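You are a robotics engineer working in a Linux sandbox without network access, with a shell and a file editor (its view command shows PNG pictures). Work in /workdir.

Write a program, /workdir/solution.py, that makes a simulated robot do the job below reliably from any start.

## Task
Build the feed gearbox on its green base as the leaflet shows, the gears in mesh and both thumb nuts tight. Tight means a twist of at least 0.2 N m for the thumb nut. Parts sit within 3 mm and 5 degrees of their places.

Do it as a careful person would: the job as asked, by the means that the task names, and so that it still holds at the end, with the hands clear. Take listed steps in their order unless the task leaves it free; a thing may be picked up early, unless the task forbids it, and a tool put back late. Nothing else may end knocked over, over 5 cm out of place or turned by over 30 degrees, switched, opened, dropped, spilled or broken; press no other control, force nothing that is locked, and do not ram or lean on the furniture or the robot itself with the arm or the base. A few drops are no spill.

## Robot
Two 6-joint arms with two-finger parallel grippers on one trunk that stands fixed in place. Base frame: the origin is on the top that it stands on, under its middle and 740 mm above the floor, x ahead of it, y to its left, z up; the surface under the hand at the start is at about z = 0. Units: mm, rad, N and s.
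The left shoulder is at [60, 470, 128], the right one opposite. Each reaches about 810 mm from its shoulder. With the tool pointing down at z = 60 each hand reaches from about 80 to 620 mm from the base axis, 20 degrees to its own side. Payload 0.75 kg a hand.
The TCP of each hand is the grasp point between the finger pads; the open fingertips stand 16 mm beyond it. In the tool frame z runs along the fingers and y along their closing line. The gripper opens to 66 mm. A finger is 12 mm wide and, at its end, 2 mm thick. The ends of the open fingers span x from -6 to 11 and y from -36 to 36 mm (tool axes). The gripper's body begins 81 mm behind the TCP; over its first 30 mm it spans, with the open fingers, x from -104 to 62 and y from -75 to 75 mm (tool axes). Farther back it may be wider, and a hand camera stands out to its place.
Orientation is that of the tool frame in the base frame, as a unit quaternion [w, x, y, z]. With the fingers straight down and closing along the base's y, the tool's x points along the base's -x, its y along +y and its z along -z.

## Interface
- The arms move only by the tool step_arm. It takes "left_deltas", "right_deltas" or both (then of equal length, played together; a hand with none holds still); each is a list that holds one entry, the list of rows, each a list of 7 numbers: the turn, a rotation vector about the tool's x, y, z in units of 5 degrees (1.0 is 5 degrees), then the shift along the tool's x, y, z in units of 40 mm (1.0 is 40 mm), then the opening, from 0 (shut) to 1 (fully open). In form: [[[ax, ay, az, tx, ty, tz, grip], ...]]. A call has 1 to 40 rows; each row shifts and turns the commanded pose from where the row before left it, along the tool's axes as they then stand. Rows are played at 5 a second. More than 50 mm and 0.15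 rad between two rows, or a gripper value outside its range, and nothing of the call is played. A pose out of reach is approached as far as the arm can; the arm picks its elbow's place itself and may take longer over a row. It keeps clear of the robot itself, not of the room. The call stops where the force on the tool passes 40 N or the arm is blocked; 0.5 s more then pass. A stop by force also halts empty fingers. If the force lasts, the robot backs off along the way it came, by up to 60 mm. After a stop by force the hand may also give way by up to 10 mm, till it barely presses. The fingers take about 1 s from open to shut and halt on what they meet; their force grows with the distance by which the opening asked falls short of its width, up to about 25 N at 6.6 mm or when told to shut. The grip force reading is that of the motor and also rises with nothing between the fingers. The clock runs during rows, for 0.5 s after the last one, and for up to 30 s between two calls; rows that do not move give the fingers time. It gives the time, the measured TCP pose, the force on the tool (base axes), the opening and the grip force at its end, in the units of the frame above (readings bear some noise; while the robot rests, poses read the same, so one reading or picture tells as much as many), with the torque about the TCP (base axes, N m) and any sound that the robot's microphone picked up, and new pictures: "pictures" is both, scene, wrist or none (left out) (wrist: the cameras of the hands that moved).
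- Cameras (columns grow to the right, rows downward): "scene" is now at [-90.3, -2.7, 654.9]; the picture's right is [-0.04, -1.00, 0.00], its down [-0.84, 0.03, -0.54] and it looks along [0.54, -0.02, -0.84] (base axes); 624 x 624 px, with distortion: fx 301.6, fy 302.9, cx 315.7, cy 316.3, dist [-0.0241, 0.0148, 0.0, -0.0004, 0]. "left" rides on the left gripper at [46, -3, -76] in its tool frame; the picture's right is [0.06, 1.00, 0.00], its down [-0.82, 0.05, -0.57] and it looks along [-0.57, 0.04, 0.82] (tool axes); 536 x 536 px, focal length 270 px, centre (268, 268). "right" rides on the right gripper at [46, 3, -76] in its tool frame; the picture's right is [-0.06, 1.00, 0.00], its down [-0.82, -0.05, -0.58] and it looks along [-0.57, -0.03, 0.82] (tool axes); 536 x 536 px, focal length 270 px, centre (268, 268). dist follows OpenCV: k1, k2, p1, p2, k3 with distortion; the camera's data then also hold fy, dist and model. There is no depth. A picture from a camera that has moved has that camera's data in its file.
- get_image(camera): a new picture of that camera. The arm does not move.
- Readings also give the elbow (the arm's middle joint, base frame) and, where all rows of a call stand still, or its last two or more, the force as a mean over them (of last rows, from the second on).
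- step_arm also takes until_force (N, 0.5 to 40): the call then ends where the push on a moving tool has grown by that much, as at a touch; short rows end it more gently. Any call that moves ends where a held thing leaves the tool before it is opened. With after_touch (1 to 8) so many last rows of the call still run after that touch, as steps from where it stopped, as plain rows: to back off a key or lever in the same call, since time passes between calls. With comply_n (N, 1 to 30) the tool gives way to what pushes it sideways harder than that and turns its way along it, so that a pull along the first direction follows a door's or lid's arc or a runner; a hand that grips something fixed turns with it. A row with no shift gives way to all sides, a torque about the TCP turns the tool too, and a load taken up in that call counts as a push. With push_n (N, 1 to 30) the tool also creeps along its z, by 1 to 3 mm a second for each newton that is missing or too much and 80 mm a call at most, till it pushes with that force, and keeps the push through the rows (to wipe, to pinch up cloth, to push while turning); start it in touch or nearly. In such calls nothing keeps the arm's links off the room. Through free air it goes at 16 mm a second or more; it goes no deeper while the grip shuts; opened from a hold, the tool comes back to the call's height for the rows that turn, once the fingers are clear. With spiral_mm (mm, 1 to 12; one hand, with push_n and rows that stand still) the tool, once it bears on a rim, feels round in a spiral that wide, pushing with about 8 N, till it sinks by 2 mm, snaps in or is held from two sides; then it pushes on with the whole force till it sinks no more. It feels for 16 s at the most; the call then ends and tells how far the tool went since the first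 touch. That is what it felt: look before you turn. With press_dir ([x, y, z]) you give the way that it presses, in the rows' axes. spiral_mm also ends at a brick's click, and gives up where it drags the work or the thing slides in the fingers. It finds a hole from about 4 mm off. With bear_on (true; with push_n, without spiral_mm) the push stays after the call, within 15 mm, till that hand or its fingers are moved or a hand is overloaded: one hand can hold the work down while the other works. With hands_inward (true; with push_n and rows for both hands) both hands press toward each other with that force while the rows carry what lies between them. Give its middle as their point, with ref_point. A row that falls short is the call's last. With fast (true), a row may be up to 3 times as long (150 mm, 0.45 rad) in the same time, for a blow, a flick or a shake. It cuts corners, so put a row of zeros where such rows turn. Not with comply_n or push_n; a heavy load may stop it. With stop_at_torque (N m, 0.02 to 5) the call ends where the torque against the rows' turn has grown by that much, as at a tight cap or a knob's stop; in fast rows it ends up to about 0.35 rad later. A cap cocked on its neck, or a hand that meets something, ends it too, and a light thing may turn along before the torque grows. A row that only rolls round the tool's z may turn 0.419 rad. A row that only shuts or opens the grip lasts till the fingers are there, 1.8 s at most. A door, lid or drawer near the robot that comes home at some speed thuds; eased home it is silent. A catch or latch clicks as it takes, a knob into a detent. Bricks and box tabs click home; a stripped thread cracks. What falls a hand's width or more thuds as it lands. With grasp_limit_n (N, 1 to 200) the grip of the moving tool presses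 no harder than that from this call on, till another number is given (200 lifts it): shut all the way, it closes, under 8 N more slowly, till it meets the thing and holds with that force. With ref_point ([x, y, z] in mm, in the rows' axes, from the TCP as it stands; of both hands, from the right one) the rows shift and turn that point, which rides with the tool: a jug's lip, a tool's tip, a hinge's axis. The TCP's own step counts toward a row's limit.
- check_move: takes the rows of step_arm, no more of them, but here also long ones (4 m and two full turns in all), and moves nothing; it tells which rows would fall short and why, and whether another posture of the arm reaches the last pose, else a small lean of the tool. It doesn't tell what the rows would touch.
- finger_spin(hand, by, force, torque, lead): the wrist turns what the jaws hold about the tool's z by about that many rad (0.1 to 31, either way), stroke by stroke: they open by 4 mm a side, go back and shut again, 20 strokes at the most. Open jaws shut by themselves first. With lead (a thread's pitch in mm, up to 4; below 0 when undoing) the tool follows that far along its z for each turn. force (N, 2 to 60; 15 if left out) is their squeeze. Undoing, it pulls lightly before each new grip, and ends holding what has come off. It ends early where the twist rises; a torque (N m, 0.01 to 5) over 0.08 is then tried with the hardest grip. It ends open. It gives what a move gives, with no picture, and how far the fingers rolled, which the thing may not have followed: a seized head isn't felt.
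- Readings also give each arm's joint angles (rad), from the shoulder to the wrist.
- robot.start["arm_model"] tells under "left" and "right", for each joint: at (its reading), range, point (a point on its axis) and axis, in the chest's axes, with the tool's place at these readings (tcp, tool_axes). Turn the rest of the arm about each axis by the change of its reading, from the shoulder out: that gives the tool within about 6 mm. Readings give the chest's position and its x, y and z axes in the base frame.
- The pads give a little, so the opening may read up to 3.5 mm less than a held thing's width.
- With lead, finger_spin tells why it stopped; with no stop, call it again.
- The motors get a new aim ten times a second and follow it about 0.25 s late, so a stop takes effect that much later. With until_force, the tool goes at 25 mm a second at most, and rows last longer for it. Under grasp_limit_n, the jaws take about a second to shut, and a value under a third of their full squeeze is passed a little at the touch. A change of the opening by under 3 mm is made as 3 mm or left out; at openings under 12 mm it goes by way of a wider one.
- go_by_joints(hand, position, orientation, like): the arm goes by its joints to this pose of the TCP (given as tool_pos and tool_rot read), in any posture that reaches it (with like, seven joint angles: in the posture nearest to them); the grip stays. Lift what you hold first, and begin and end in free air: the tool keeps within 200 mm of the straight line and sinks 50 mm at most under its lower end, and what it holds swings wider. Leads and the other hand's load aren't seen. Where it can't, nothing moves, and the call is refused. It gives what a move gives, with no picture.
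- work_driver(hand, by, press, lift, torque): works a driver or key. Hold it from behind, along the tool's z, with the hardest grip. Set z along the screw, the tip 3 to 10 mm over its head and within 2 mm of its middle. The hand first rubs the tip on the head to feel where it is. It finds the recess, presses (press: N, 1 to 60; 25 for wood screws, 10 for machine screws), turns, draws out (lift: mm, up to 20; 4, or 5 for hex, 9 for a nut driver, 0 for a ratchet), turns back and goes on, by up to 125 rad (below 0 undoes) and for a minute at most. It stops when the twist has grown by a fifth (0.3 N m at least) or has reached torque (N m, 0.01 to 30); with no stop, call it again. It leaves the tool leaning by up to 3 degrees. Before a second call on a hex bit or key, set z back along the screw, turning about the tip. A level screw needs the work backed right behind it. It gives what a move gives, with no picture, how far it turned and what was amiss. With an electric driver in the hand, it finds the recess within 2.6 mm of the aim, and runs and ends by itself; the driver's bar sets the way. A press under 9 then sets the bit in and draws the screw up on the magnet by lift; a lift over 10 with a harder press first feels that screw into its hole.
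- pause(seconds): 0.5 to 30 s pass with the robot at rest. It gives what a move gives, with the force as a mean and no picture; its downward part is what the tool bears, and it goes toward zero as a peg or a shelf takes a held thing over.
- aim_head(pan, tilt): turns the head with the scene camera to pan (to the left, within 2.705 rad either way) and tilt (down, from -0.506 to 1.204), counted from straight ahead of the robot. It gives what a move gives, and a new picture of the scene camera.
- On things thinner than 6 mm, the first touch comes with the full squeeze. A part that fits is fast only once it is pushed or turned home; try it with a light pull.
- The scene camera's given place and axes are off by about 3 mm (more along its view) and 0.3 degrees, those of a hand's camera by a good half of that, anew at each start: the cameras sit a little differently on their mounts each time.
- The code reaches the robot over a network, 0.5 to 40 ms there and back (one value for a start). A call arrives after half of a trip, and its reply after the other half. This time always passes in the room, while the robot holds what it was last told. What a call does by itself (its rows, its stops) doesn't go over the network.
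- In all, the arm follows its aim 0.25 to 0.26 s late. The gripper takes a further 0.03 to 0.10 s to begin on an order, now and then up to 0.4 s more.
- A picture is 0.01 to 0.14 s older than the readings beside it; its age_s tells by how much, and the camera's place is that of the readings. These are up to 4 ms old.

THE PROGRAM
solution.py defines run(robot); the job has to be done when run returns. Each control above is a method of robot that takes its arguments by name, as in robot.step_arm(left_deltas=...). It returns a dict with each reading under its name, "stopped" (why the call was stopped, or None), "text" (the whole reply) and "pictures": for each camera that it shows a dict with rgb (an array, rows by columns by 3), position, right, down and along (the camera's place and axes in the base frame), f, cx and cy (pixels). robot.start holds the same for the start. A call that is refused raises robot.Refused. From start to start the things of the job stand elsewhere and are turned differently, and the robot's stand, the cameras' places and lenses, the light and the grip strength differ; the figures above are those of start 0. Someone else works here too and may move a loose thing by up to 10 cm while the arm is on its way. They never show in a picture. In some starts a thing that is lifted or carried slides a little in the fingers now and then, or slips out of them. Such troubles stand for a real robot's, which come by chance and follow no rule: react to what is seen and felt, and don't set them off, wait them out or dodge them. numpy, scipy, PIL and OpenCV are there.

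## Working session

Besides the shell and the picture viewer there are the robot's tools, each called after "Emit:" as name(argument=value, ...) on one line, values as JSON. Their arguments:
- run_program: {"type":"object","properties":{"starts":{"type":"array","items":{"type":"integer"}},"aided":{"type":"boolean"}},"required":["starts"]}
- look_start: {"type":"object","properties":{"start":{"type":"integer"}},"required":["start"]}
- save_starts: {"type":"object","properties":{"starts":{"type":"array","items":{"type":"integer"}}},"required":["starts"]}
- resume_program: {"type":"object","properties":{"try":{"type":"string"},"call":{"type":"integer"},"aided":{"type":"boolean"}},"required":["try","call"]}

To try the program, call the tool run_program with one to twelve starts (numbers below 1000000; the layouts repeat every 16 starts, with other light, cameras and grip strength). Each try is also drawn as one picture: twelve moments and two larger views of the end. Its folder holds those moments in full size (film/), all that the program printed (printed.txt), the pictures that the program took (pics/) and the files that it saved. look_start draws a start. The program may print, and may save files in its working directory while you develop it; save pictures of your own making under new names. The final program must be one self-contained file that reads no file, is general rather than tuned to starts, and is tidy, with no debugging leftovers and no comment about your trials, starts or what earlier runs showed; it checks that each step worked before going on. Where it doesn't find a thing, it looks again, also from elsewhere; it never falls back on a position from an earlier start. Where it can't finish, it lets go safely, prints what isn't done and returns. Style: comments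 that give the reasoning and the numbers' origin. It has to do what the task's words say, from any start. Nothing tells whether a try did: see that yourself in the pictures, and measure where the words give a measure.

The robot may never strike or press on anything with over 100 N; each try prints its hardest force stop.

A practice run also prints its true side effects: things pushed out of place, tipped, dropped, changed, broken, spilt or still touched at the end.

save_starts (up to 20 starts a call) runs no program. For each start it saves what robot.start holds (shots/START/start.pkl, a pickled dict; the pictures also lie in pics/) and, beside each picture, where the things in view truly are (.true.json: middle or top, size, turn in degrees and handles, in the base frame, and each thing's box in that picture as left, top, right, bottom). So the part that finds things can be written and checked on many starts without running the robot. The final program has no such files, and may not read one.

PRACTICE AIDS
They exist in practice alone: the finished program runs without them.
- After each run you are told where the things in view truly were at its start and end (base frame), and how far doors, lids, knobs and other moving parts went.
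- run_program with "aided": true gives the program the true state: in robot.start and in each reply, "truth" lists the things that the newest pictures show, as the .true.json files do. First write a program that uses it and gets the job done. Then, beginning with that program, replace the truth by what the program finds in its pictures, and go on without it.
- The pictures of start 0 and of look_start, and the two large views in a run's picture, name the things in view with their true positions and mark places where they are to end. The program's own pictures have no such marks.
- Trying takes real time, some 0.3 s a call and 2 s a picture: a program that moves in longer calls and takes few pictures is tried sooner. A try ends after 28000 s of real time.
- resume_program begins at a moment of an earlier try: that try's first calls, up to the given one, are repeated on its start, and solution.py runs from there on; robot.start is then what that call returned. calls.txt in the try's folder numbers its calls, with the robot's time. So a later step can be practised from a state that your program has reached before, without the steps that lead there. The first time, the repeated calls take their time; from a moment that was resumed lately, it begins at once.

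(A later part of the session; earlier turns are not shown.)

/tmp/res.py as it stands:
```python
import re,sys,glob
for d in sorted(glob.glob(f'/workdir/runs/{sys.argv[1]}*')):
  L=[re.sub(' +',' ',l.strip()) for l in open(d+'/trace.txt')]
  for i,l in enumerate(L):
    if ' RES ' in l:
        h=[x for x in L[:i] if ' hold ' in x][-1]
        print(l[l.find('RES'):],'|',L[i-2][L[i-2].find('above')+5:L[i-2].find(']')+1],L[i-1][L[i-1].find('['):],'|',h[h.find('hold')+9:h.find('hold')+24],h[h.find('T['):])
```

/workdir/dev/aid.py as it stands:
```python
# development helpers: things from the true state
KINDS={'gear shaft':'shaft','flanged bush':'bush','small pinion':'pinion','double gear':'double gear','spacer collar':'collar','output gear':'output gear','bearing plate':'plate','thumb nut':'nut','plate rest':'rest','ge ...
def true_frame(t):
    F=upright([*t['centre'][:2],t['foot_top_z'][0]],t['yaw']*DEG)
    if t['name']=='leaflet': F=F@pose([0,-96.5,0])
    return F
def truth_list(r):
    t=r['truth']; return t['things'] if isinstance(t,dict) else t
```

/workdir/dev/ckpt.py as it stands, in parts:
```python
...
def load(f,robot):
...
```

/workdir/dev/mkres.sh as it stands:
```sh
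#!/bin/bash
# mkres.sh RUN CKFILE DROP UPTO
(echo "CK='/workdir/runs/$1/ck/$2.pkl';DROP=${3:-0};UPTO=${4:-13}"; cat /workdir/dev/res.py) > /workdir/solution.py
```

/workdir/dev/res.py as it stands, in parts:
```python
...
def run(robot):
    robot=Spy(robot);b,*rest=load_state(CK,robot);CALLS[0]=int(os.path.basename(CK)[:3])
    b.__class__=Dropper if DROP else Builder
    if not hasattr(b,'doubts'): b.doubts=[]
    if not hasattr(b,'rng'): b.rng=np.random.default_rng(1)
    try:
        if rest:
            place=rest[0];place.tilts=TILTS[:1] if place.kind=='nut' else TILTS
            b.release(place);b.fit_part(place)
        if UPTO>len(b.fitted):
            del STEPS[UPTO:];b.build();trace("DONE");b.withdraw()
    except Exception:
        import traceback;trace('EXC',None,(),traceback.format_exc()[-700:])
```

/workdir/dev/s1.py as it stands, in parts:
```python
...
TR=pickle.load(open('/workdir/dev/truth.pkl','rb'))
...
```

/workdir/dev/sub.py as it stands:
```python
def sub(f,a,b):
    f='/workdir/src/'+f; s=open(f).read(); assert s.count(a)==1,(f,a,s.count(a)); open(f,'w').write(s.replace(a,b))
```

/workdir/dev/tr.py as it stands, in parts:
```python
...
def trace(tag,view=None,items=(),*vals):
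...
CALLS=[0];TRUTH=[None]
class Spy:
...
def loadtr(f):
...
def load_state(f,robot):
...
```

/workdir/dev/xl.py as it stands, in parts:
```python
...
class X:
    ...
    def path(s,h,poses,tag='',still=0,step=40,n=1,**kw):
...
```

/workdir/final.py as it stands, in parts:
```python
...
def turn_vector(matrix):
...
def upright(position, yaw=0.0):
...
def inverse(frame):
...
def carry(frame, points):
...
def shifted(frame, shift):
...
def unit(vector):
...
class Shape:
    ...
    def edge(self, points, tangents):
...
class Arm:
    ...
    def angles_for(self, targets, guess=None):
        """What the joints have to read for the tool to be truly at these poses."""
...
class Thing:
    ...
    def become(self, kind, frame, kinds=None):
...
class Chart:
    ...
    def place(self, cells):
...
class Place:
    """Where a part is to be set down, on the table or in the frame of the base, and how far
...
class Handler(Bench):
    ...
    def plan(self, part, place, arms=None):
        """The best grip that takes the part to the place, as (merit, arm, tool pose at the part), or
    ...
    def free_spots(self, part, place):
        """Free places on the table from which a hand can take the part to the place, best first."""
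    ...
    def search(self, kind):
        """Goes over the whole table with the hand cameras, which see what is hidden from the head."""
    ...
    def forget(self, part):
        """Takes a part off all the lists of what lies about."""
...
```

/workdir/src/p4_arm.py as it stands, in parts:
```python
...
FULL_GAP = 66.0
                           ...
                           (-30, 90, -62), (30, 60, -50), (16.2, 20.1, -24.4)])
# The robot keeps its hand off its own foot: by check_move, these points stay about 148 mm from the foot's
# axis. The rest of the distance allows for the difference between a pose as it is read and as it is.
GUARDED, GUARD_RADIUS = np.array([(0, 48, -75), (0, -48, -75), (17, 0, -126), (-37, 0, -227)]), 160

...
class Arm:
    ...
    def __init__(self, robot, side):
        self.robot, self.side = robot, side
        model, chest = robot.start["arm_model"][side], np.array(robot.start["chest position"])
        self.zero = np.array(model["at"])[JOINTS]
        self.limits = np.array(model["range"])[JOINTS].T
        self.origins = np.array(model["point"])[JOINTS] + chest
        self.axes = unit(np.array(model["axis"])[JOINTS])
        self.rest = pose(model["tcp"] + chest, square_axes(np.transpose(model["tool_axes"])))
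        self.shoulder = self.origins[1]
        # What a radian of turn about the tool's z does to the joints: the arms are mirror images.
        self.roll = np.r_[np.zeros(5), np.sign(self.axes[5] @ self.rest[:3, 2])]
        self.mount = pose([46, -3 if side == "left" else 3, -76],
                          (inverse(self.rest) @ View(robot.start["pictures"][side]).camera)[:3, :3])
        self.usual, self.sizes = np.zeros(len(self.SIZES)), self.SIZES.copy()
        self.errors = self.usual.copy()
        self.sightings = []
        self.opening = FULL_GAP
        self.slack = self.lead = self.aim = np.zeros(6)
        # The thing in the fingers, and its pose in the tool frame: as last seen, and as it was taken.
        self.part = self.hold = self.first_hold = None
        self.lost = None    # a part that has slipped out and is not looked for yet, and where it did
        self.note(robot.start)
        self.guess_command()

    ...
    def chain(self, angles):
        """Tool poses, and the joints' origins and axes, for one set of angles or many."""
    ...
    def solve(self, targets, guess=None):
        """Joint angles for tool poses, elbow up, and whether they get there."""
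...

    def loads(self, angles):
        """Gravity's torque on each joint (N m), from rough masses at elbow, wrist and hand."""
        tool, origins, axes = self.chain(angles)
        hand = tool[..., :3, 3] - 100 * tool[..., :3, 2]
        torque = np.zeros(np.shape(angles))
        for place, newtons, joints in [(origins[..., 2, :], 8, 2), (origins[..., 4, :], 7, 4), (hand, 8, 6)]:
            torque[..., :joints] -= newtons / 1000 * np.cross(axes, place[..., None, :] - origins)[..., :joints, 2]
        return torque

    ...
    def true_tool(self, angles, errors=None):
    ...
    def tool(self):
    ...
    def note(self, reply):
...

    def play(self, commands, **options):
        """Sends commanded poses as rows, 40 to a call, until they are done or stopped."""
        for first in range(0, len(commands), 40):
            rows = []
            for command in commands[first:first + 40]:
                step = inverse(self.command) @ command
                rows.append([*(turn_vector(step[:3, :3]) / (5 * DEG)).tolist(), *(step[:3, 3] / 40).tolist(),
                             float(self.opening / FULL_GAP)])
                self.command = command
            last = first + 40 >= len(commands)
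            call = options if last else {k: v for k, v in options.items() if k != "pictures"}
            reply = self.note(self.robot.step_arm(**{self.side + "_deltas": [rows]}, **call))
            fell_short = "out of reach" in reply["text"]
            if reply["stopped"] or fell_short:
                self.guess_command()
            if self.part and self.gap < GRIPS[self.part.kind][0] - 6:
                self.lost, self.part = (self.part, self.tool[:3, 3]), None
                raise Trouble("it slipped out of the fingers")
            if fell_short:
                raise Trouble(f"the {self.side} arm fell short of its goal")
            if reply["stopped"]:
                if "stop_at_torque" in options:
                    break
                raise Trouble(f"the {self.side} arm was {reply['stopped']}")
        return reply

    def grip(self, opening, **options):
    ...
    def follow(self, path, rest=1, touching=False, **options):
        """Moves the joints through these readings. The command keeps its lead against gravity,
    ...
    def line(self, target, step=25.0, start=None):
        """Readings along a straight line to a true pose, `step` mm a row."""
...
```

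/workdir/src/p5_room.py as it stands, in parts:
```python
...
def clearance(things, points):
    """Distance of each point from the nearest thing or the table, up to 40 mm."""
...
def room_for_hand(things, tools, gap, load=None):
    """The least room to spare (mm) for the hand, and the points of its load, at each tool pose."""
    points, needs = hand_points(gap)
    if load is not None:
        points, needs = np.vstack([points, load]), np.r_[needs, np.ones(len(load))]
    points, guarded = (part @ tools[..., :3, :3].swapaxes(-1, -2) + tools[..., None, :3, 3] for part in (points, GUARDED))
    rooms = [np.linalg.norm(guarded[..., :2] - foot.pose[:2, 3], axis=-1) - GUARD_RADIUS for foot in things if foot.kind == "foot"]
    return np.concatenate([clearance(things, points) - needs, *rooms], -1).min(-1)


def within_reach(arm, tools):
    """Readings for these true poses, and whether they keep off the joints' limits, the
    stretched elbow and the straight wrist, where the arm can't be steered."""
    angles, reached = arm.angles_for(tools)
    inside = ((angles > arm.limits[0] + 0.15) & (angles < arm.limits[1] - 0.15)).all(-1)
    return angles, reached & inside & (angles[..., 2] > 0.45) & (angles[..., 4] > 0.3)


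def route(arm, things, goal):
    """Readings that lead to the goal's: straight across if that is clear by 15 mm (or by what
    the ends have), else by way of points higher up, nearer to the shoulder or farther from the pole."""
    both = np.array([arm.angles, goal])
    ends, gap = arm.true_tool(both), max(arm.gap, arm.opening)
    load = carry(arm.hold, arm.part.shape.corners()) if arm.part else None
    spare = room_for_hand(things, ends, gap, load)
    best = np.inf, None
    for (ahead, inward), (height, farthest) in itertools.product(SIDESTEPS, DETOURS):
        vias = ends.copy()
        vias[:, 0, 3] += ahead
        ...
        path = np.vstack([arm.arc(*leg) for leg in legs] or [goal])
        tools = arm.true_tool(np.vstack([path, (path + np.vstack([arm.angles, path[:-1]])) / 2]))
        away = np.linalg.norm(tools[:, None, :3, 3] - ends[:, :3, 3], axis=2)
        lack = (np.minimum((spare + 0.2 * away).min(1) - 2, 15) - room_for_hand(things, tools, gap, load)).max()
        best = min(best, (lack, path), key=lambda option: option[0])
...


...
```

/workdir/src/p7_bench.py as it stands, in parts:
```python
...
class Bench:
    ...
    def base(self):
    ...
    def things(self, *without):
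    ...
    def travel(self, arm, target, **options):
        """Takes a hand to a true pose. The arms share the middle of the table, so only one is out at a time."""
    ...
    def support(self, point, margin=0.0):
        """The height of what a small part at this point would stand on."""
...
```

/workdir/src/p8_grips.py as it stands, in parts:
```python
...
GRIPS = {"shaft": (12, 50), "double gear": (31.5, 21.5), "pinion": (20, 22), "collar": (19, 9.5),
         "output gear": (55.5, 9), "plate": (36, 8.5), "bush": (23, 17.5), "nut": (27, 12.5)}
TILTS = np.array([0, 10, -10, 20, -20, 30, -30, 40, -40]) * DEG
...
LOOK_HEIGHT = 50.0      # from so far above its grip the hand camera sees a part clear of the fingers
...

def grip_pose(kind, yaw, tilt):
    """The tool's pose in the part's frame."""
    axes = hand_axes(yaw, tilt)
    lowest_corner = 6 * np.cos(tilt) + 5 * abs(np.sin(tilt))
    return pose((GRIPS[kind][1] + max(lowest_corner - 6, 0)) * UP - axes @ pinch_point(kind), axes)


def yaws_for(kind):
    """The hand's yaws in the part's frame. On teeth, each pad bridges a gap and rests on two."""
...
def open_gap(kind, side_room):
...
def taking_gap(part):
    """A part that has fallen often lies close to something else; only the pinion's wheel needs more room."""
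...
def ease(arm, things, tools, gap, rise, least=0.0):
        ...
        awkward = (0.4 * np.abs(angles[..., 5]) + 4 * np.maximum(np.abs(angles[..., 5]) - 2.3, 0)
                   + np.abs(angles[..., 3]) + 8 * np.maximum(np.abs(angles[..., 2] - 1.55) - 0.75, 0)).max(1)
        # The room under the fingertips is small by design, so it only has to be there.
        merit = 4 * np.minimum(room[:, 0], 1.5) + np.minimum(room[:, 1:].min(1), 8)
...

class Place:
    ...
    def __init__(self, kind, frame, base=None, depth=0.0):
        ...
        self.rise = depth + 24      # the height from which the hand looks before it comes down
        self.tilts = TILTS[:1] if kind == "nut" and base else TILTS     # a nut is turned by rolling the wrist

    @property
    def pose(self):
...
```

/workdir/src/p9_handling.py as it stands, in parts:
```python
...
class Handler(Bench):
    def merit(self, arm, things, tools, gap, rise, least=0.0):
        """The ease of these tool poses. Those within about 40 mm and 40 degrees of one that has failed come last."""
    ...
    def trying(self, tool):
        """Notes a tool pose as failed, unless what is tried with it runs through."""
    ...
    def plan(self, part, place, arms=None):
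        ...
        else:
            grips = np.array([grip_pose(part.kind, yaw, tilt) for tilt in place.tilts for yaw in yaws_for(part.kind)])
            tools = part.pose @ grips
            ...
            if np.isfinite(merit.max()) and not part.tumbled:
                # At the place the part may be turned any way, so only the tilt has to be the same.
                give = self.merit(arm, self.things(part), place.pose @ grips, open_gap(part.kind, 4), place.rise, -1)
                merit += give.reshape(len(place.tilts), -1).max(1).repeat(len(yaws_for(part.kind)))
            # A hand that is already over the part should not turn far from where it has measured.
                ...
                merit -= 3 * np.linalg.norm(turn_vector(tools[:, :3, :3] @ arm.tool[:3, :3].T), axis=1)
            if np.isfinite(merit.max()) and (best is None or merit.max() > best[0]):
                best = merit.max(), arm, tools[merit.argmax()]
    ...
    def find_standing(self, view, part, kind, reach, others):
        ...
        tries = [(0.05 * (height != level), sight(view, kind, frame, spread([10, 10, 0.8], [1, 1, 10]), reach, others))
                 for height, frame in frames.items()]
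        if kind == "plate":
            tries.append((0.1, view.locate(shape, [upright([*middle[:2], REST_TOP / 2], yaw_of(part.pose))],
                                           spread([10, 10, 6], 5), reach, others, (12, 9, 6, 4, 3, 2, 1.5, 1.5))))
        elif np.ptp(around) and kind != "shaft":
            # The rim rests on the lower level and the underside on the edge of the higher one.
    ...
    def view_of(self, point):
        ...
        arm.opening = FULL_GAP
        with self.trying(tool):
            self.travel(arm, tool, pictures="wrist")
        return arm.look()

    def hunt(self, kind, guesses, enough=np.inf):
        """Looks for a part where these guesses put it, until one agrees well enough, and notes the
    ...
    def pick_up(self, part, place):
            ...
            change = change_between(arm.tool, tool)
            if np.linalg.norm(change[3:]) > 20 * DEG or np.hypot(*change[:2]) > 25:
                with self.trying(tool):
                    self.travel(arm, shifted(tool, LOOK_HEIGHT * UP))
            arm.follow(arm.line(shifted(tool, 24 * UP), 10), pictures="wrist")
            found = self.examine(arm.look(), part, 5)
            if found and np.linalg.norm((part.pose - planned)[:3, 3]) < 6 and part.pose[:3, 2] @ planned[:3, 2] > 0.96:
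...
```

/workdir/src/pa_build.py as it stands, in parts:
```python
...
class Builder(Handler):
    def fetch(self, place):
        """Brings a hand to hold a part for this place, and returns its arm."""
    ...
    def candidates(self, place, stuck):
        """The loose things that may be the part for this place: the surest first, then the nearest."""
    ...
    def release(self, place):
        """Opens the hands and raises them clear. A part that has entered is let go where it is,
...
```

```bash
cd /workdir && cat > /tmp/ed.py <<'EOF'
exec(open('/workdir/dev/sub.py').read())
sub('p4_arm.py','''# The robot keeps its hand off its own foot: by check_move, these points stay about 148 mm from the foot's
# axis. The rest of the distance allows for the difference between a pose as it is read and as it is.
GUARDED, GUARD_RADIUS = np.array([(0, 48, -75), (0, -48, -75), (17, 0, -126), (-37, 0, -227)]), 160''',
'''# The robot keeps its hand off its own foot. By check_move, it lets every pose pass in which
# these points of the hand are so far from the foot's axis.
GUARDED, GUARD_RADIUS = np.array([(0, 48, -75), (0, -48, -75), (17, 0, -126), (-37, 0, -227)]), 152''')
sub('p4_arm.py','''    def loads(self, angles):''','''    def off_foot(self, angles):
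        """How much nearer to the foot the robot would let the hand come. It goes by the readings."""
        tools = self.chain(angles)[0]
        points = GUARDED @ tools[..., :3, :3].swapaxes(-1, -2) + tools[..., None, :3, 3]
        return np.linalg.norm(points[..., :2] - self.shoulder[:2], axis=-1).min(-1) - GUARD_RADIUS

    def loads(self, angles):''')
sub('p5_room.py','''    points, guarded = (part @ tools[..., :3, :3].swapaxes(-1, -2) + tools[..., None, :3, 3] for part in (points, GUARDED))
    rooms = [np.linalg.norm(guarded[..., :2] - foot.pose[:2, 3], axis=-1) - GUARD_RADIUS for foot in things if foot.kind == "foot"]
    return np.concatenate([clearance(things, points) - needs, *rooms], -1).min(-1)''',
'''    points = points @ tools[..., :3, :3].swapaxes(-1, -2) + tools[..., None, :3, 3]
    return (clearance(things, points) - needs).min(-1)''')
sub('p5_room.py','''    """Readings for these true poses, and whether they keep off the joints' limits, the
    stretched elbow and the straight wrist, where the arm can't be steered."""''','''    """Readings for these true poses, and whether they keep off the foot and the joints' limits,
    and off the stretched elbow and the straight wrist, where the arm can't be steered."""''')
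sub('p5_room.py','''    return angles, reached & inside & (angles[..., 2] > 0.45) & (angles[..., 4] > 0.3)''',
'''    return angles, reached & inside & (arm.off_foot(angles) > 0) & (angles[..., 2] > 0.45) & (angles[..., 4] > 0.3)''')
sub('p5_room.py','''    spare = room_for_hand(things, ends, gap, load)
    best = np.inf, None''','''
    def room_at(angles):
        return np.minimum(room_for_hand(things, arm.true_tool(angles), gap, load), arm.off_foot(angles) + 3)

    spare, best = room_at(both), (np.inf, None)''')
sub('p5_room.py','''        tools = arm.true_tool(np.vstack([path, (path + np.vstack([arm.angles, path[:-1]])) / 2]))
        away = np.linalg.norm(tools[:, None, :3, 3] - ends[:, :3, 3], axis=2)
        lack = (np.minimum((spare + 0.2 * away).min(1) - 2, 15) - room_for_hand(things, tools, gap, load)).max()''',
'''        passed = np.vstack([path, (path + np.vstack([arm.angles, path[:-1]])) / 2])
        away = np.linalg.norm(arm.true_tool(passed)[:, None, :3, 3] - ends[:, :3, 3], axis=2)
        lack = (np.minimum((spare + 0.2 * away).min(1) - 2, 15) - room_at(passed)).max()''')
sub('p8_grips.py','''def grip_pose(kind, yaw, tilt):
    """The tool's pose in the part's frame."""''','''def grip_pose(kind, yaw, tilt, raised=0.0):
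    """The tool's pose in the part's frame."""''')
sub('p8_grips.py','''    return pose((GRIPS[kind][1] + max(lowest_corner - 6, 0)) * UP''','''    return pose((GRIPS[kind][1] + raised + max(lowest_corner - 6, 0)) * UP''')
sub('p8_grips.py','''        self.tilts = TILTS[:1] if kind == "nut" and base else TILTS     # a nut is turned by rolling the wrist
''','''        # The tilts of the hand that will do, and how much higher than usual it may grip. A nut is
        # turned by rolling the wrist; only to move it, the fingertips may stay above a board beside it.
        self.holds = [(tilt, 0) for tilt in TILTS]
        if kind == "nut":
            self.holds = self.holds[:1] if base else self.holds + [(tilt, 5.5) for tilt in TILTS]
''')
sub('p9_handling.py','''            grips = np.array([grip_pose(part.kind, yaw, tilt) for tilt in place.tilts for yaw in yaws_for(part.kind)])''',
'''            grips = np.array([grip_pose(part.kind, yaw, *hold) for hold in place.holds for yaw in yaws_for(part.kind)])''')
sub('p9_handling.py','''                # At the place the part may be turned any way, so only the tilt has to be the same.
                give = self.merit(arm, self.things(part), place.pose @ grips, open_gap(part.kind, 4), place.rise, -1)
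                merit += give.reshape(len(place.tilts), -1).max(1).repeat(len(yaws_for(part.kind)))''',
'''                # At the place the part may be turned any way, so only the hold has to be the same.
                give = self.merit(arm, self.things(part), place.pose @ grips, open_gap(part.kind, 4), place.rise, -1)
                give = give.reshape(len(place.holds), -1).max(1) - [2 * raised for _, raised in place.holds]
                merit += give.repeat(len(yaws_for(part.kind)))''')
EOF
python3 /tmp/ed.py; grep -n "tilts" src/*.py dev/*.py | grep -v "^src/p9_handling.py.*stand\|level_grips" | cut -c1-160; sed -i "s/place=rest\[0\];place.tilts=.*/place=rest[0];place.holds=Place(place.kind,place.frame,place.base).holds/" dev/res.py; ls runs/*/ck/*step0.pkl | sed 's/.*start//; s/\/.*//' | awk '{print $1%16}' | sort -n | uniq -c | tr '\n' ' '; cat dev/s1.py
```

```text
src/p8_grips.py:12:SWINGS = np.arange(-60, 66, 5) * DEG    # the tilts at which a hand may turn a fallen part over
src/p8_grips.py:37:    axes = np.array([hand_axes(yaw, tilt) for tilt in tilts for yaw in yaws])
src/p8_grips.py:82:        # The tilts of the hand that will do, and how much higher than usual it may grip. A nut is
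src/p9_handling.py:414:            back = [side * np.clip((side * tilts).max() + slack / 2 + rest - abs(lean), (side * lying).min(), 0)]
dev/res.py:9:            place=rest[0];place.tilts=TILTS[:1] if place.kind=='nut' else TILTS
      6 0       5 1       6 2       4 3       2 4       2 5       2 6       1 7       2 8       3 9       2 10       2 11       2 12       3 13       3 14       2 15 exec(open('/workdir/dev/lib.py').read());exec(open('/workdir/dev/aid.py').read())
TR=pickle.load(open('/workdir/dev/truth.pkl','rb'))
for i,xy in[(0,(130,100)),(3,(230,0)),(6,(230,-100))]: TR[i].append(dict(name='gearbox base',centre=[*xy,35],yaw=-90,foot_top_z=[0,69]))
def SV(i): return pickle.load(open(glob.glob(f'/workdir/runs/00[89]_start{i+16}/survey.pkl')[0],'rb'))
```

```bash
cd /workdir && cat > /tmp/g3.py <<'EOF'
exec(open('/workdir/dev/s1.py').read());exec(open('/workdir/dev/tr.py').read());SAVE=False
import re
seen={}
for f in sorted(glob.glob('/workdir/runs/*/ck/*step0.pkl')):
    seen.setdefault(int(re.search(r'start(\d+)',f)[1])%16,[]).append(f)
for i in map(int,sys.argv[1:]):
  for f in seen[i][-1:]:
    b,=load_state(f,None);b.__class__=Builder;b.failed_grips=[]
    L=[t for t in TR[i] if t['name'] in KINDS]
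    tb=[t for t in L if t['name']=='gearbox base']
    sh=(b.base.pose[:3,3]-tb[0]['centre'])*[1,1,0] if tb else np.zeros(3)
    b.loose=[]
    for t in L:
        k=KINDS[t['name']]
        if k in GRIPS and k!='plate': b.loose.append(Thing(k,upright(np.r_[t['centre'][:2],t['foot_top_z'][0]]+sh,t['yaw']*DEG)))
    out=[];t0=time.time()
    for kind,x,z,entry in STEPS:
        place=Place(kind,pose([x,0,z]),b.base,entry-z)
        parts=b.candidates(place,[])
        if not parts: out.append(f'{kind}:NONE');continue
        res=None
        for part in parts:
            goal=next((g for g in itertools.chain([place],b.free_spots(part,place)) if b.plan(part,g)),None)
            if goal: res=b.plan(part,goal);break
            out.append(f'{kind}:STUCK{part.pose[:2,3].round()}')
        if res:
            tilt=np.arccos(-res[2][2,2])/DEG
            if goal is not place or tilt>15 or res[0]<12: out.append(f"{kind}:{'via ' if goal is not place else ''}t{tilt:.0f} m{res[0]:.0f}")
        b.forget(part);part.place=place;part.pose=place.pose;b.fitted.append(part)
    print(i,f.split('/')[3],f'{time.time()-t0:.0f}s',out,flush=True)
EOF
(python3 /tmp/g3.py 0 1 2 3 4 5 6 7 > /tmp/o1.txt 2>&1 & python3 /tmp/g3.py 8 9 10 11 12 13 14 15 > /tmp/o2.txt 2>&1; wait); cat /tmp/o1.txt /tmp/o2.txt | cut -c1-330
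```

```text
0 029_start64 34s ['pinion:t20 m25', 'bush:t20 m22', 'bush:t30 m22', 'nut:via t0 m28']
1 029_start65 33s ['nut:via t0 m28']
Traceback (most recent call last):
  File "/tmp/g3.py", line 8, in <module>
    b,=load_state(f,None);b.__class__=Builder;b.failed_grips=[]
       ~~~~~~~~~~^^^^^^^^
  File "<string>", line 29, in load_state
  File "/workdir/dev/ckpt.py", line 20, in load
    u=pickle.Unpickler(open(f,'rb'));u.persistent_load=lambda k:robot if k=='robot' else G['SHAPES'][k];return u.load()
                                                                                                               ~~~~~~^^
  File "/workdir/dev/ckpt.py", line 3, in mk
    def mk(n): return G[n].__new__(G[n])
                      ~^^^
KeyError: 'Dropper'
8 029_start56 40s ['nut:via t0 m27']
9 029_start57 32s ['bush:t20 m22', 'bush:t20 m20', 'nut:via t0 m28']
10 029_start58 75s ['output gear:STUCK[ 174. -345.]', 'nut:via t0 m28']
11 029_start59 21s ['nut:via t0 m27']
12 029_start60 19s ['nut:via t0 m28']
13 029_start61 22s ['double gear:t20 m26', 'pinion:t20 m24', 'bush:t20 m22', 'nut:via t0 m28']
14 029_start62 24s ['shaft:t20 m22', 'bush:t30 m20', 'nut:via t40 m17']
15 029_start63 27s ['nut:via t0 m28']
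```

```bash
cd /workdir && sed -i 's/^import re$/import re\nDropper=Builder/' /tmp/g3.py && (python3 /tmp/g3.py 2 3 4 > /tmp/o1.txt 2>&1 & python3 /tmp/g3.py 5 6 7 > /tmp/o2.txt 2>&1; wait); cat /tmp/o1.txt /tmp/o2.txt | cut -c1-330; grep -a "output gear" runs/029_start58/trace.txt | head -8 | cut -c1-200; python3 - <<'EOF'
import pickle
T=pickle.load(open('/workdir/dev/truth.pkl','rb'))
print([(t['name'],t['centre'],t['yaw']) for t in T[10] if t['centre'][1]<-150])
EOF
```

```text
2 025_start50 31s ['double gear:t20 m26', 'pinion:t20 m21', 'nut:via t30 m21']
3 025_start51 35s ['nut:via t0 m28']
4 027_start52 31s ['double gear:t20 m26', 'pinion:t30 m22', 'nut:via t0 m28']
5 021_start37 33s ['nut:via t0 m27']
6 027_start54 29s ['shaft:t20 m23', 'bush:t20 m21', 'bush:t30 m20']
7 018_start7 37s ['nut:via t0 m27']
055 c71 survey [('double gear', [83, -171]), ('output gear', [177, -344])]
056 c72 examine double gear double gear 0.79 280 output gear 0.72 196 [  83.79 -174.26    0.63] 0.15 T[-2, 5, -1] tilt 0
106 c133 examine output gear double gear 0.50 280 output gear 0.78 196 [ 177.9  -345.3     6.92] 16.14 T[-2, 4, 0] tilt 16
107 c135 examine output gear output gear 0.81 196 [ 177.29 -345.42    6.79] 16.27 T[-2, 4, 0] tilt 16
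109 c139 hold output gear 0.86 0.86  [ 0.23 -0.19  0.25  0.17  0.14  0.1 ] 55.20 T[-2, 5, 1] tilt 15
110 c140 hold output gear 0.72 0.72  [ 0.28 -0.11 -0.05  0.02  0.35  0.02] 55.20 T[-1, 4, 0] tilt 1
112 c141 hold output gear 0.74 0.74  [ 0.3  -0.21  0.07 -0.43 -0.27 -0.33] 55.20 T[0, 4, -1] tilt 1
[('small pinion', [91.0, -264.0, 13.0], 85.0), ('double gear', [82.0, -169.0, 13.0], 78.0), ('output gear', [174.0, -341.0, 13.0], 134.0), ('thumb nut', [420.0, -249.0, 9.0], 145.0), ('thumb nut', [460.0, -387.0, 9.0], -153.0), ('gear board', [260.0, -250.0, 5.0], -90.0)]
```

```bash
cd /workdir && cat > /tmp/g4.py <<'EOF'
for f in('lib','aid','tr'): exec(open(f'/workdir/dev/{f}.py').read())
b,=load_state(glob.glob('/workdir/runs/029_start58/ck/*step6.pkl')[0],None)
v,d=loadtr('/workdir/runs/029_start58/tr/107.pkl')
part=min(b.loose,key=lambda t:np.linalg.norm(t.pose[:2,3]-[177,-345]));print(part.kinds,part.pose[:3,3])
kind,x,z,entry=STEPS[6];place=Place(kind,pose([x,0,z]),b.base,entry-z)
part.become(kind,part.pose,part.kinds);print('as surveyed',b.plan(part,place) is not None)
part.become(kind,d['items'][0][1]);p=b.plan(part,place);print('as seen',p and (p[0],np.arccos(-p[2][2,2])/DEG,p[1].off_foot(p[1].angles_for(p[2])[0])))
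EOF
python3 /tmp/g4.py; dev/mkres.sh 029_start62 372_step12 0 13
```

```text
('double gear', 'output gear') [ 174.76 -340.4     0.  ]
as surveyed True
as seen (np.float64(22.278403650419794), np.float64(13.75045780446885), np.float64(6.381619674704751))
```

Emit:
resume_program(try="029_start62", call=372, aided=true)

```text
start 62: the program ran to its end; ended at 1410 s after 149 calls; force stops 0; side effects: none; picture: runs/036_start62/film.png
truly, at the start (base frame, mm): gear shaft middle [202.0, 223.0, 38.0], turned -94.0 degrees; flanged bush middle [138.0, 226.0, 30.0], turned -94.0 degrees; gear shaft middle [198.0, 167.0, 38.0], turned -94.0 degrees; flanged bush middle [134.0, 171.0, 30.0], turned -94.0 degrees; gear shaft middle [195.0, 111.0, 38.0], turned -94.0 degrees; flanged bush middle [131.0, 115.0, 30.0], turned -94.0 degrees; small pinion middle [473.0, -302.0, 13.0], turned -167.0 degrees; double gear middle [315.0, -353.0, 23.0], turned 49.0 degrees; spacer collar middle [375.0, -266.0, 7.0], turned -129.0 degrees; output gear middle [10.0, -169.0, 6.0], turned -125.0 degrees; bearing plate middle [352.0, -63.0, 25.0], turned -112.0 degrees; thumb nut middle [193.0, -474.0, 9.0], turned 73.0 degrees; thumb nut middle [387.0, -326.0, 9.0], turned 178.0 degrees; plate rest middle [352.0, -63.0, 10.0], turned -112.0 degrees; gearbox base middle [230.0, -100.0, 35.0], turned -90.0 degrees; shaft board middle [166.0, 169.0, 10.0], turned -94.0 degrees
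truly, at the end (base frame, mm): flanged bush middle [230.0, -140.0, 59.0], turned 46.0 degrees; flanged bush middle [229.0, -60.0, 59.0], turned 151.0 degrees; flanged bush middle [230.0, -100.0, 59.0], turned -119.0 degrees; small pinion middle [229.0, -60.0, 35.0], turned -60.0 degrees; double gear middle [230.0, -100.0, 35.0], turned 90.0 degrees; output gear middle [230.0, -140.0, 42.0], turned -159.0 degrees; bearing plate middle [230.0, -100.0, 54.0], turned -90.0 degrees; thumb nut middle [230.0, -192.0, 68.0], turned -110.0 degrees; thumb nut middle [230.0, -8.0, 68.0], turned -7.0 degrees; gear board middle [260.0, -350.0, 5.0], turned -90.0 degrees; shaft board middle [166.0, 171.0, 10.0], turned -93.0 degrees; gearbox base middle [230.0, -100.0, 35.0], turned -90.0 degrees
Trouble with the nut: the right arm fell short of its goal.
Trouble with the nut: the right arm fell short of its goal.
Trouble with the nut: the right arm fell short of its goal.
Trouble with the nut: the right arm fell short of its goal.
Trouble with the nut: the right arm fell short of its goal.
Trouble with the nut: it slipped out of the fingers.
```

```bash
cd /workdir && sed 's/  */ /g' runs/036_start62/trace.txt | grep -av "register\|nut seen" | cut -c1-150 | head -70; sed -n '373,385p' runs/036_start62/calls.txt | cut -c1-200
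```

```text
001 c374 survey [('nut', [192, -473])]
002 c375 ways [(0, 0.3, 111), (90, 0.2, 67)]
003 c375 examine nut nut 0.77 103 shaft 0.30 111 [ 193.34 -472.18 1.18] 0.64 T[0, -2, -1] tilt 0
004 c376 TROUBLE the right arm fell short of its goal
005 c380 survey [('nut', [193, -472])]
006 c381 examine nut nut 0.78 103 [ 193.32 -472.29 1.13] 0.45 T[0, -2, -1] tilt 0
007 c382 TROUBLE the right arm fell short of its goal
008 c386 survey [('nut', [193, -472])]
009 c387 examine nut nut 0.76 104 [ 193.51 -472.18 1.14] 0.41 T[-1, -2, -1] tilt 0
010 c388 TROUBLE the right arm fell short of its goal
011 c392 survey [('nut', [193, -472])]
012 c393 examine nut nut 0.77 103 [ 193.43 -472.36 1.08] 0.40 T[0, -2, -1] tilt 0
013 c394 TROUBLE the right arm fell short of its goal
014 c398 survey [('nut', [193, -472])]
015 c399 TROUBLE the right arm fell short of its goal
016 c403 survey [('nut', [193, -472])]
017 c404 examine nut nut 0.73 87 [ 193.25 -472.1 8.44] 0.23 T[0, -2, -8] tilt 0
018 c406 examine nut nut 0.74 95 [ 192.07 -472.11 0.8 ] 0.68 T[1, -2, 0] tilt 0
019 c409 examine nut nut 0.71 79 [ 192.65 -472.63 1.45] 0.12 T[0, -1, -1] tilt 0
020 c412 closed 27.10 [0.06 1.06 0.51]
021 c413 TROUBLE it slipped out of the fingers
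022 c417 suspects [[192, -472, 1], [195, -471, 0]]
023 c419 ways [(1, 0.8, 115), (46, 0.63, 109), (46, 0.0, 109), (90, 0.48, 133), (90, 0.0, 133), (180, 0.56, 168), (180, 0.0, 168)]
024 c419 hunt nut [ 192.65 -472.61 9.95] 0.80 115 [ 194.56 -473.65 8.41] 1.16 T[-3, 0, 1] tilt 0
025 c419 ways [(1, 0.8, 115), (46, 0.64, 109), (46, 0.0, 109), (90, 0.46, 133), (90, 0.0, 132), (179, 0.57, 168), (180, 0.0, 168)]
026 c419 hunt nut [ 195.14 -471.17 8.5 ] 0.80 115 [ 194.55 -473.67 8.38] 1.15 T[-3, 0, 1] tilt 0
027 c421 survey [('nut', [194, -473])]
028 c422 ways [(0, 0.82, 79), (46, 0.49, 117), (46, 0.0, 116), (90, 0.25, 117), (90, 0.0, 112), (179, 0.45, 139), (180, 0.0, 129)]
029 c422 examine nut nut 0.82 79 [ 191.6 -472.56 7.79] 0.22 T[0, -1, -7] tilt 0
030 c423 ways [(1, 0.75, 93), (46, 0.47, 123), (46, 0.0, 116), (91, 0.33, 143), (90, 0.0, 168), (179, 0.45, 145), (180, 0.0, 133)]
031 c423 examine nut nut 0.75 93 [ 191.2 -472.7 0.86] 0.75 T[1, -1, 0] tilt 0
032 c426 ways [(0, 0.72, 79), (46, 0.44, 116), (46, 0.0, 117), (90, 0.16, 164), (90, 0.0, 110), (180, 0.38, 127), (180, 0.0, 127)]
033 c426 examine nut nut 0.72 79 [ 191.34 -473.5 1.5 ] 0.14 T[1, -1, -1] tilt 0
034 c429 closed 26.90 [-0.37 -0.23 -0.14]
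035 c430 hold nut 0.76 0.76 [ 0.36 0.45 0.16 -0.04 -0.03 -0.1 ] 26.90 T[0, -1, -1] tilt 1
036 c431 hold nut 0.82 0.82 [ 0.63 0.55 -0.57 0.02 0.05 0.29] 26.90 T[-1, 2, -3] tilt 1
037 c433 set aside [ 124.41 -199.94 -0.02] [ 125. -200. 0.] 0.00 30.17
038 c437 survey [('nut', [124, -199])]
039 c438 ways [(1, 0.78, 106), (45, 0.59, 114), (90, 0.32, 145), (179, 0.47, 158)]
040 c438 examine nut nut 0.78 106 [ 124. -200.58 1.25] 0.87 T[0, 3, -1] tilt 0
041 c439 ways [(1, 0.79, 110), (46, 0.61, 110), (89, 0.35, 136), (180, 0.38, 162)]
042 c439 examine nut nut 0.79 110 [ 123.73 -201.04 0.83] 0.92 T[0, 3, 0] tilt 0
043 c442 closed 27.00 [ 0.12 0.21 -0.38]
044 c443 hold nut 0.76 0.76 [-0.03 0.41 0.45 0.3 -0.42 -0.03] 27.00 T[0, 3, 0] tilt 0
045 c444 hold nut 0.68 0.68 [ 0.14 0.55 0.3 0.33 -0.39 -0.01] 27.00 T[-1, 1, -1] tilt 2
047 c445 hold nut 0.71 0.71 [ 0.18 0.6 0.17 0.38 -0.18 -0.02] 27.00 T[-1, 1, -1] tilt 2
049 c448 above [-0.15 0.27 12.33] 0.13 [ 2.9 4. -0.6]
050 c449 sink 3 r1.0 [0.68 0.75 7.12] 0.78 [-1.1 -2.3 14.2]
051 c449 hold nut 0.60 0.60 [ 0.85 0.63 -0.31 0.17 -0.42 0.15] 26.40 T[-1, 1, -1] tilt 0
053 c449 nut on [0.01 1.42 7.5 ] 0.47 [-1.1 -2.3 14.2]
054 c450 stroke 0.05 0.10 [ 229.89 -192.71 87.84] 26.40 None
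057 c454 stroke 0.05 0.09 [ 229.08 -192.01 88.72] 27.10 None
060 c459 stroke 0.05 0.08 [ 229.44 -192.38 87.6 ] 26.40 None
063 c465 stroke 0.05 0.08 [ 228.26 -191.6 86.98] 26.40 None
066 c470 stroke 0.05 0.07 [ 229.45 -192.21 86.01] 27.10 None
069 c478 stroke 0.05 0.16 [ 229.72 -192.59 85.2 ] 26.40 None
072 c483 stroke 0.05 0.14 [ 227.23 -191.2 85.89] 26.30 None
075 c489 stroke 0.05 0.13 [ 228.52 -191.91 83.82] 26.80 None
078 c495 stroke 0.05 0.07 [ 229.71 -192.21 83.64] 26.30 None
081 c503 stroke 0.05 -0.11 [ 229.33 -193.13 82.91] 27.00 stopped in row 31 (right hand): the torque grew by the amount asked; the commanded pose is no
082 c504 twist 0.07 [ 229.33 -193.13 82.91] 27.00
083 c505 twist 0.11 [ 229.33 -193.12 82.91] 27.00
084 c506 twist -0.01 [ 229.14 -193.04 82.91] 26.60
085 c507 twist 0.02 [ 228.64 -193.03 83.01] 26.50
086 c508 twist 0.08 [ 228.23 -193.23 83.12] 26.40
087 c509 twist 0.11 [ 228.13 -193.24 82.84] 26.40
088 c510 twist 0.11 [ 228.15 -193.16 82.83] 26.40
089 c511 twist 0.17 [ 228.15 -193.05 82.83] 26.40
090 c512 twist 0.14 [ 228.25 -193.05 82.93] 26.30
091 c513 twist 0.17 [ 227.95 -193.05 82.93] 26.40
373 970.5 s step_arm
374 971.5 s aim_head
375 976.4 s step_arm
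376 978.3 s step_arm
377 980.2 s step_arm
378 982.6 s step_arm
379 983.6 s aim_head
380 985.0 s aim_head
381 989.9 s step_arm
382 991.5 s step_arm
383 993.5 s step_arm
384 995.9 s step_arm
385 996.9 s aim_head
```

```bash
cd /workdir && cat > /tmp/ed.py <<'EOF'
exec(open('/workdir/dev/sub.py').read())
sub('p4_arm.py','''            if reply["stopped"] or fell_short:
''','''            trace_short(self, commands[first:first + 40], reply, fell_short)
            if reply["stopped"] or fell_short:
''')
EOF
python3 /tmp/ed.py; cat >> dev/tr.py <<'EOF'
def trace_short(arm,commands,reply,short):
    if short or (reply['stopped'] and 'torque grew' not in reply['stopped']):
        q=arm.solve(np.array(commands),arm.angles)[0]
        trace('SHORT',None,(),arm.side,arm.off_foot(q).round(),q[-1].round(2),arm.angles.round(2),commands[-1][:3,3].round(),reply['text'].split('\n')[0][:260])
        pickle.dump((arm.side,commands,q,reply['text']),open('short.pkl','ab'))
EOF
sed 's/  */ /g' runs/036_start62/trace.txt | grep -av "register" | cut -c1-150 | tail -12
cat > solution.py <<'EOF'
CK='/workdir/runs/029_start62/ck/372_step12.pkl'
for f in('lib','aid','tr'): exec(open(f'/workdir/dev/{f}.py').read())
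def run(robot):
    robot=Spy(robot);b,=load_state(CK,robot);CALLS[0]=372;b.doubts=[]
    kind,x,z,entry=STEPS[12];place=Place(kind,pose([x,0,z]),b.base,entry-z);b.place=place
    for k in range(4):
        try: b.fetch(place);break
        except Trouble as t: trace('TROUBLE',None,(),t);b.release(place)
EOF
```

```text
086 c508 twist 0.08 [ 228.23 -193.23 83.12] 26.40
087 c509 twist 0.11 [ 228.13 -193.24 82.84] 26.40
088 c510 twist 0.11 [ 228.15 -193.16 82.83] 26.40
089 c511 twist 0.17 [ 228.15 -193.05 82.83] 26.40
090 c512 twist 0.14 [ 228.25 -193.05 82.93] 26.30
091 c513 twist 0.17 [ 227.95 -193.05 82.93] 26.40
092 c514 twist 0.17 [ 227.96 -193.06 83.04] 26.40
093 c515 twist 0.19 [ 227.96 -192.96 83.04] 26.40
094 c516 twist 0.26 [ 227.94 -192.95 83.14] 26.40
095 c517 twist 0.19 [ 227.65 -192.95 83.14] 26.50
097 c519 nut seen 0.64 [-0. 1.48 1.89] 0.22 T[-1, 1, 0] tilt 0
098 c520 DONE 
```

Emit:
resume_program(try="029_start62", call=372, aided=true)

```text
start 62: the program ran to its end; ended at 1013 s after 19 calls; force stops 0; side effects: none; picture: runs/037_start62/film.png
truly, at the start (base frame, mm): gear shaft middle [202.0, 223.0, 38.0], turned -94.0 degrees; flanged bush middle [138.0, 226.0, 30.0], turned -94.0 degrees; gear shaft middle [198.0, 167.0, 38.0], turned -94.0 degrees; flanged bush middle [134.0, 171.0, 30.0], turned -94.0 degrees; gear shaft middle [195.0, 111.0, 38.0], turned -94.0 degrees; flanged bush middle [131.0, 115.0, 30.0], turned -94.0 degrees; small pinion middle [473.0, -302.0, 13.0], turned -167.0 degrees; double gear middle [315.0, -353.0, 23.0], turned 49.0 degrees; spacer collar middle [375.0, -266.0, 7.0], turned -129.0 degrees; output gear middle [10.0, -169.0, 6.0], turned -125.0 degrees; bearing plate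 middle [352.0, -63.0, 25.0], turned -112.0 degrees; thumb nut middle [193.0, -474.0, 9.0], turned 73.0 degrees; thumb nut middle [387.0, -326.0, 9.0], turned 178.0 degrees; plate rest middle [352.0, -63.0, 10.0], turned -112.0 degrees; gearbox base middle [230.0, -100.0, 35.0], turned -90.0 degrees; shaft board middle [166.0, 169.0, 10.0], turned -94.0 degrees
truly, at the end (base frame, mm): flanged bush middle [230.0, -140.0, 59.0], turned 46.0 degrees; flanged bush middle [229.0, -60.0, 59.0], turned 151.0 degrees; flanged bush middle [230.0, -100.0, 59.0], turned -119.0 degrees; small pinion middle [229.0, -60.0, 35.0], turned -60.0 degrees; double gear middle [230.0, -100.0, 35.0], turned 90.0 degrees; output gear middle [230.0, -140.0, 42.0], turned -159.0 degrees; bearing plate middle [230.0, -100.0, 54.0], turned -90.0 degrees; thumb nut middle [193.0, -474.0, 9.0], turned 73.0 degrees; thumb nut middle [230.0, -8.0, 68.0], turned -7.0 degrees; gear board middle [260.0, -350.0, 5.0], turned -90.0 degrees; shaft board middle [166.0, 171.0, 10.0], turned -93.0 degrees; gearbox base middle [230.0, -100.0, 35.0], turned -90.0 degrees
```

```bash
cd /workdir && sed 's/  */ /g' runs/037_start62/trace.txt | grep -a "SHORT\|TROUBLE\|closed" | cut -c1-420
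```

```text
004 c376 SHORT right [ 3. 5. 8. 11. 14. 17. 14. 10. 6. 2. -2. -6. -6.] [ 0.2 -0.27 2.49 -0.15 1.39 -0.3 ] [-0.42 -0.11 2.43 0.23 1.46 0.22] [ 191. -474. 76.] clock: 977.8
005 c376 TROUBLE the right arm fell short of its goal
008 c381 SHORT right [7. 7. 7. 7.] [-0.44 -0.05 2.46 0.22 1.38 0.19] [-0.41 -0.15 2.42 0.23 1.49 0.22] [ 195. -486. 50.] clock: 989.3
009 c381 TROUBLE the right arm fell short of its goal
012 c386 SHORT right [7. 6. 6. 6.] [-0.43 -0.05 2.46 0.23 1.38 0.19] [-0.41 -0.14 2.42 0.23 1.47 0.22] [ 196. -482. 51.] clock: 1000.9
013 c386 TROUBLE the right arm fell short of its goal
015 c390 SHORT right [58. 62. 62. 62. 57. 49. 39. 29. 17. 5. 5.] [-0.42 -0.15 2.43 0.23 1.48 0.23] [-0.4 -0.15 2.41 0.22 1.5 0.23] [ 197. -482. 79.] clock: 1010.7
016 c390 TROUBLE the right arm fell short of its goal
```

```bash
cd /workdir && cat > /tmp/g5.py <<'EOF'
for f in('lib','aid','tr'): exec(open(f'/workdir/dev/{f}.py').read())
b,=load_state('/workdir/runs/029_start62/ck/372_step12.pkl',None);arm=b.arms[1]
f=open('runs/037_start62/short.pkl','rb')
for k in range(4):
    side,cs,q,t=pickle.load(f)
    print([l for l in t.split('\n') if 'reach' in l][0][:400]);T=cs[-1]
    print('  tilt',np.arccos(-T[2,2])/DEG,'axes x',T[:3,0].round(2),'z',T[:3,2].round(2),'guard pts',(np.linalg.norm(carry(T,GUARDED)[:,:2]-arm.shoulder[:2],axis=1)).round(),carry(T,GUARDED)[:,2].round(),'joints',arm.chain(q[-1])[1].round().tolist())
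print(arm.limits)
EOF
python3 /tmp/g5.py
```

```text
right hand out of reach, approached as far as the arm can: row 1 (row 1: the arm would meet the robot's body; short by 3.0 mm and 0.105 rad)
  tilt 27.9422149569115 axes x [-0.74 -0.48  0.47] z [-0.4  -0.24 -0.88] guard pts [146. 189. 170. 259.] [143. 141. 195. 259.] joints [[60.0, -470.0, 80.0], [60.0, -470.0, 128.0], [37.0, -475.0, 433.0], [194.0, -442.0, 312.0], [272.0, -426.0, 252.0], [229.0, -451.0, 160.0]]
right hand out of reach, approached as far as the arm can: row 1 (row 1: the arm would meet the robot's body; short by 11.0 mm and 0.0 rad)
  tilt 38.43039489802495 axes x [-0.58  0.52  0.62] z [-0.44  0.44 -0.78] guard pts [201. 159. 191. 290.] [111. 108. 160. 205.] joints [[60.0, -470.0, 80.0], [60.0, -470.0, 128.0], [101.0, -489.0, 430.0], [222.0, -546.0, 281.0], [282.0, -575.0, 207.0], [237.0, -529.0, 125.0]]
right hand out of reach, approached as far as the arm can: row 1 (row 1: the arm would meet the robot's body; short by 7.0 mm and 0.0 rad)
  tilt 38.9165437917542 axes x [-0.58  0.52  0.63] z [-0.44  0.45 -0.78] guard pts [202. 158. 190. 289.] [111. 108. 160. 204.] joints [[60.0, -470.0, 80.0], [60.0, -470.0, 128.0], [102.0, -489.0, 430.0], [223.0, -544.0, 281.0], [283.0, -571.0, 206.0], [237.0, -524.0, 125.0]]
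right hand out of reach, approached as far as the arm can: row 10 (row 10: the arm would meet the robot's body; short by 3.0 mm and 0.017 rad)
  tilt 37.37581794800201 axes x [-0.59  0.53  0.61] z [-0.42  0.43 -0.79] guard pts [202. 157. 189. 286.] [141. 137. 190. 237.] joints [[60.0, -470.0, 80.0], [60.0, -470.0, 128.0], [74.0, -476.0, 433.0], [212.0, -538.0, 303.0], [282.0, -569.0, 238.0], [237.0, -523.0, 155.0]]
[[-3.05 -1.82  0.03 -3.05 -1.83 -3.05]
 [ 3.05  1.22  3.11  3.05  2.2   3.05]]
```

```bash
cd /workdir && cat > /tmp/ed.py <<'EOF'
exec(open('/workdir/dev/sub.py').read())
sub('p4_arm.py','''# The robot keeps its hand off its own foot. By check_move, it lets every pose pass in which
# these points of the hand are so far from the foot's axis.''','''# The robot keeps its hand off its own foot. By check_move, that leaves these points of the hand
# about so far from the foot's axis, give or take 15 mm.''')
sub('p4_arm.py','''    def play(self, commands, **options):
        """Sends commanded poses as rows, 40 to a call, until they are done or stopped."""
        for first in range(0, len(commands), 40):
            rows = []
            for command in commands[first:first + 40]:
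                step = inverse(self.command) @ command
                rows.append([*(turn_vector(step[:3, :3]) / (5 * DEG)).tolist(), *(step[:3, 3] / 40).tolist(),
                             float(self.opening / FULL_GAP)])
                self.command = command
            last = first + 40 >= len(commands)
            call = options if last else {k: v for k, v in options.items() if k != "pictures"}
            reply = self.note(self.robot.step_arm(**{self.side + "_deltas": [rows]}, **call))
''','''    def deltas(self, commands, opening):
        """Commanded poses as the rows of a call."""
        steps = [inverse(before) @ after for before, after in zip([self.command, *commands], commands)]
        return {self.side + "_deltas": [[np.r_[turn_vector(step[:3, :3]) / (5 * DEG), step[:3, 3] / 40, opening / FULL_GAP].tolist()
                                         for step in steps]]}

    def may_descend(self, tool, height, opening):
        """Whether the robot would let the hand come down from this height onto a true pose, with
        4 mm to spare. Near the foot, only the robot itself can tell."""
        outward = unit((tool[:3, 3] - self.shoulder) * [1, 1, 0])
        angles = self.angles_for([shifted(tool, up * UP + out * outward)
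                                  for up, out in [(height + 60, 60), (height, -4), (height / 2, -4), (0, -4)]])[0]
        if self.off_foot(angles).min() > 20:
            return True
        key = tool.round(1).tobytes()
        if key not in self.answers:
            way = self.chain(np.vstack([np.linspace(self.angles, angles[0], 8)[1:], angles[1:]]))[0]
            self.answers[key] = "fall short" not in self.robot.check_move(**self.deltas(way, opening))["text"]
            trace("asked", None, (), self.answers[key], self.off_foot(angles).min(), np.arccos(-tool[2, 2]) / DEG, tool[:3, 3])
        return self.answers[key]

    def play(self, commands, **options):
        """Sends commanded poses as rows, 40 to a call, until they are done or stopped."""
        for first in range(0, len(commands), 40):
            last = first + 40 >= len(commands)
            call = options if last else {k: v for k, v in options.items() if k != "pictures"}
            reply = self.note(self.robot.step_arm(**self.deltas(commands[first:first + 40], self.opening), **call))
            self.command = commands[first:first + 40][-1]
''')
sub('p4_arm.py','''        self.sightings = []
''','''        self.sightings = []
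        self.answers = {}   # what the robot has said about poses near its foot
''')
sub('p9_handling.py','''            if np.isfinite(merit.max()) and (best is None or merit.max() > best[0]):''','''            while np.isfinite(merit.max()) and not arm.may_descend(tools[merit.argmax()], LOOK_HEIGHT, taking_gap(part)):
                merit[merit.argmax()] = -np.inf
            if np.isfinite(merit.max()) and (best is None or merit.max() > best[0]):''')
sub('p9_handling.py','''            if np.linalg.norm(change[3:]) > 20 * DEG or np.hypot(*change[:2]) > 25:
                with self.trying(tool):
                    self.travel(arm, shifted(tool, LOOK_HEIGHT * UP))
            arm.follow(arm.line(shifted(tool, 24 * UP), 10), pictures="wrist")
''','''            with self.trying(tool):
                if np.linalg.norm(change[3:]) > 20 * DEG or np.hypot(*change[:2]) > 25:
                    self.travel(arm, shifted(tool, LOOK_HEIGHT * UP))
                arm.follow(arm.line(shifted(tool, 24 * UP), 10), pictures="wrist")
''')
sub('p9_handling.py','''                 for height, frame in frames.items()]
        if kind == "plate":''','''                 for height, frame in frames.items()]
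        # Another level than the expected one has to lie under the part; the survey may be 10 mm off about its edge.
        tries = [(margin, found) for margin, found in tries
                 if not margin or self.support(found.pose[:3, 3], 10) > found.pose[2, 3] - 5]
        if kind == "plate":''')
sub('p8_grips.py','(tilt, 5.5) for tilt','(tilt, 5) for tilt')
sub('p8_grips.py','''                   + np.abs(angles[..., 3]) + 8 * np.maximum(np.abs(angles[..., 2] - 1.55) - 0.75, 0)).max(1)''',
'''                   + np.abs(angles[..., 3]) + 8 * np.maximum(np.abs(angles[..., 2] - 1.55) - 0.75, 0)
                   + 0.2 * np.maximum(20 - arm.off_foot(angles), 0)).max(1)''')
EOF
python3 /tmp/ed.py; sed -i "s/    if not hasattr(b,'doubts'): b.doubts=\[\]/    if not hasattr(b,'doubts'): b.doubts=[]\n    for a in b.arms: a.answers={}/" dev/res.py; dev/mkres.sh 029_start62 372_step12 0 13; grep -n "def best_after_margins" -A8 src/*.py
```

```text
src/p2_vision.py:188:def best_after_margins(tries):
src/p2_vision.py-189-    """The clearest of (margin, sighting) pairs, when each has paid its margin."""
src/p2_vision.py-190-    return max(tries, key=lambda option: option[1].score - option[0])[1]
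src/p2_vision.py-191-
src/p2_vision.py-192-
src/p2_vision.py-193-def evidence(sighting, rivals):
src/p2_vision.py-194-    """Where one shape is a part of another, both fit: the one that explains more edges wins."""
src/p2_vision.py-195-    return (sighting.score - 0.7 * clearest(rivals).score) * sighting.count
src/p2_vision.py-196-
```

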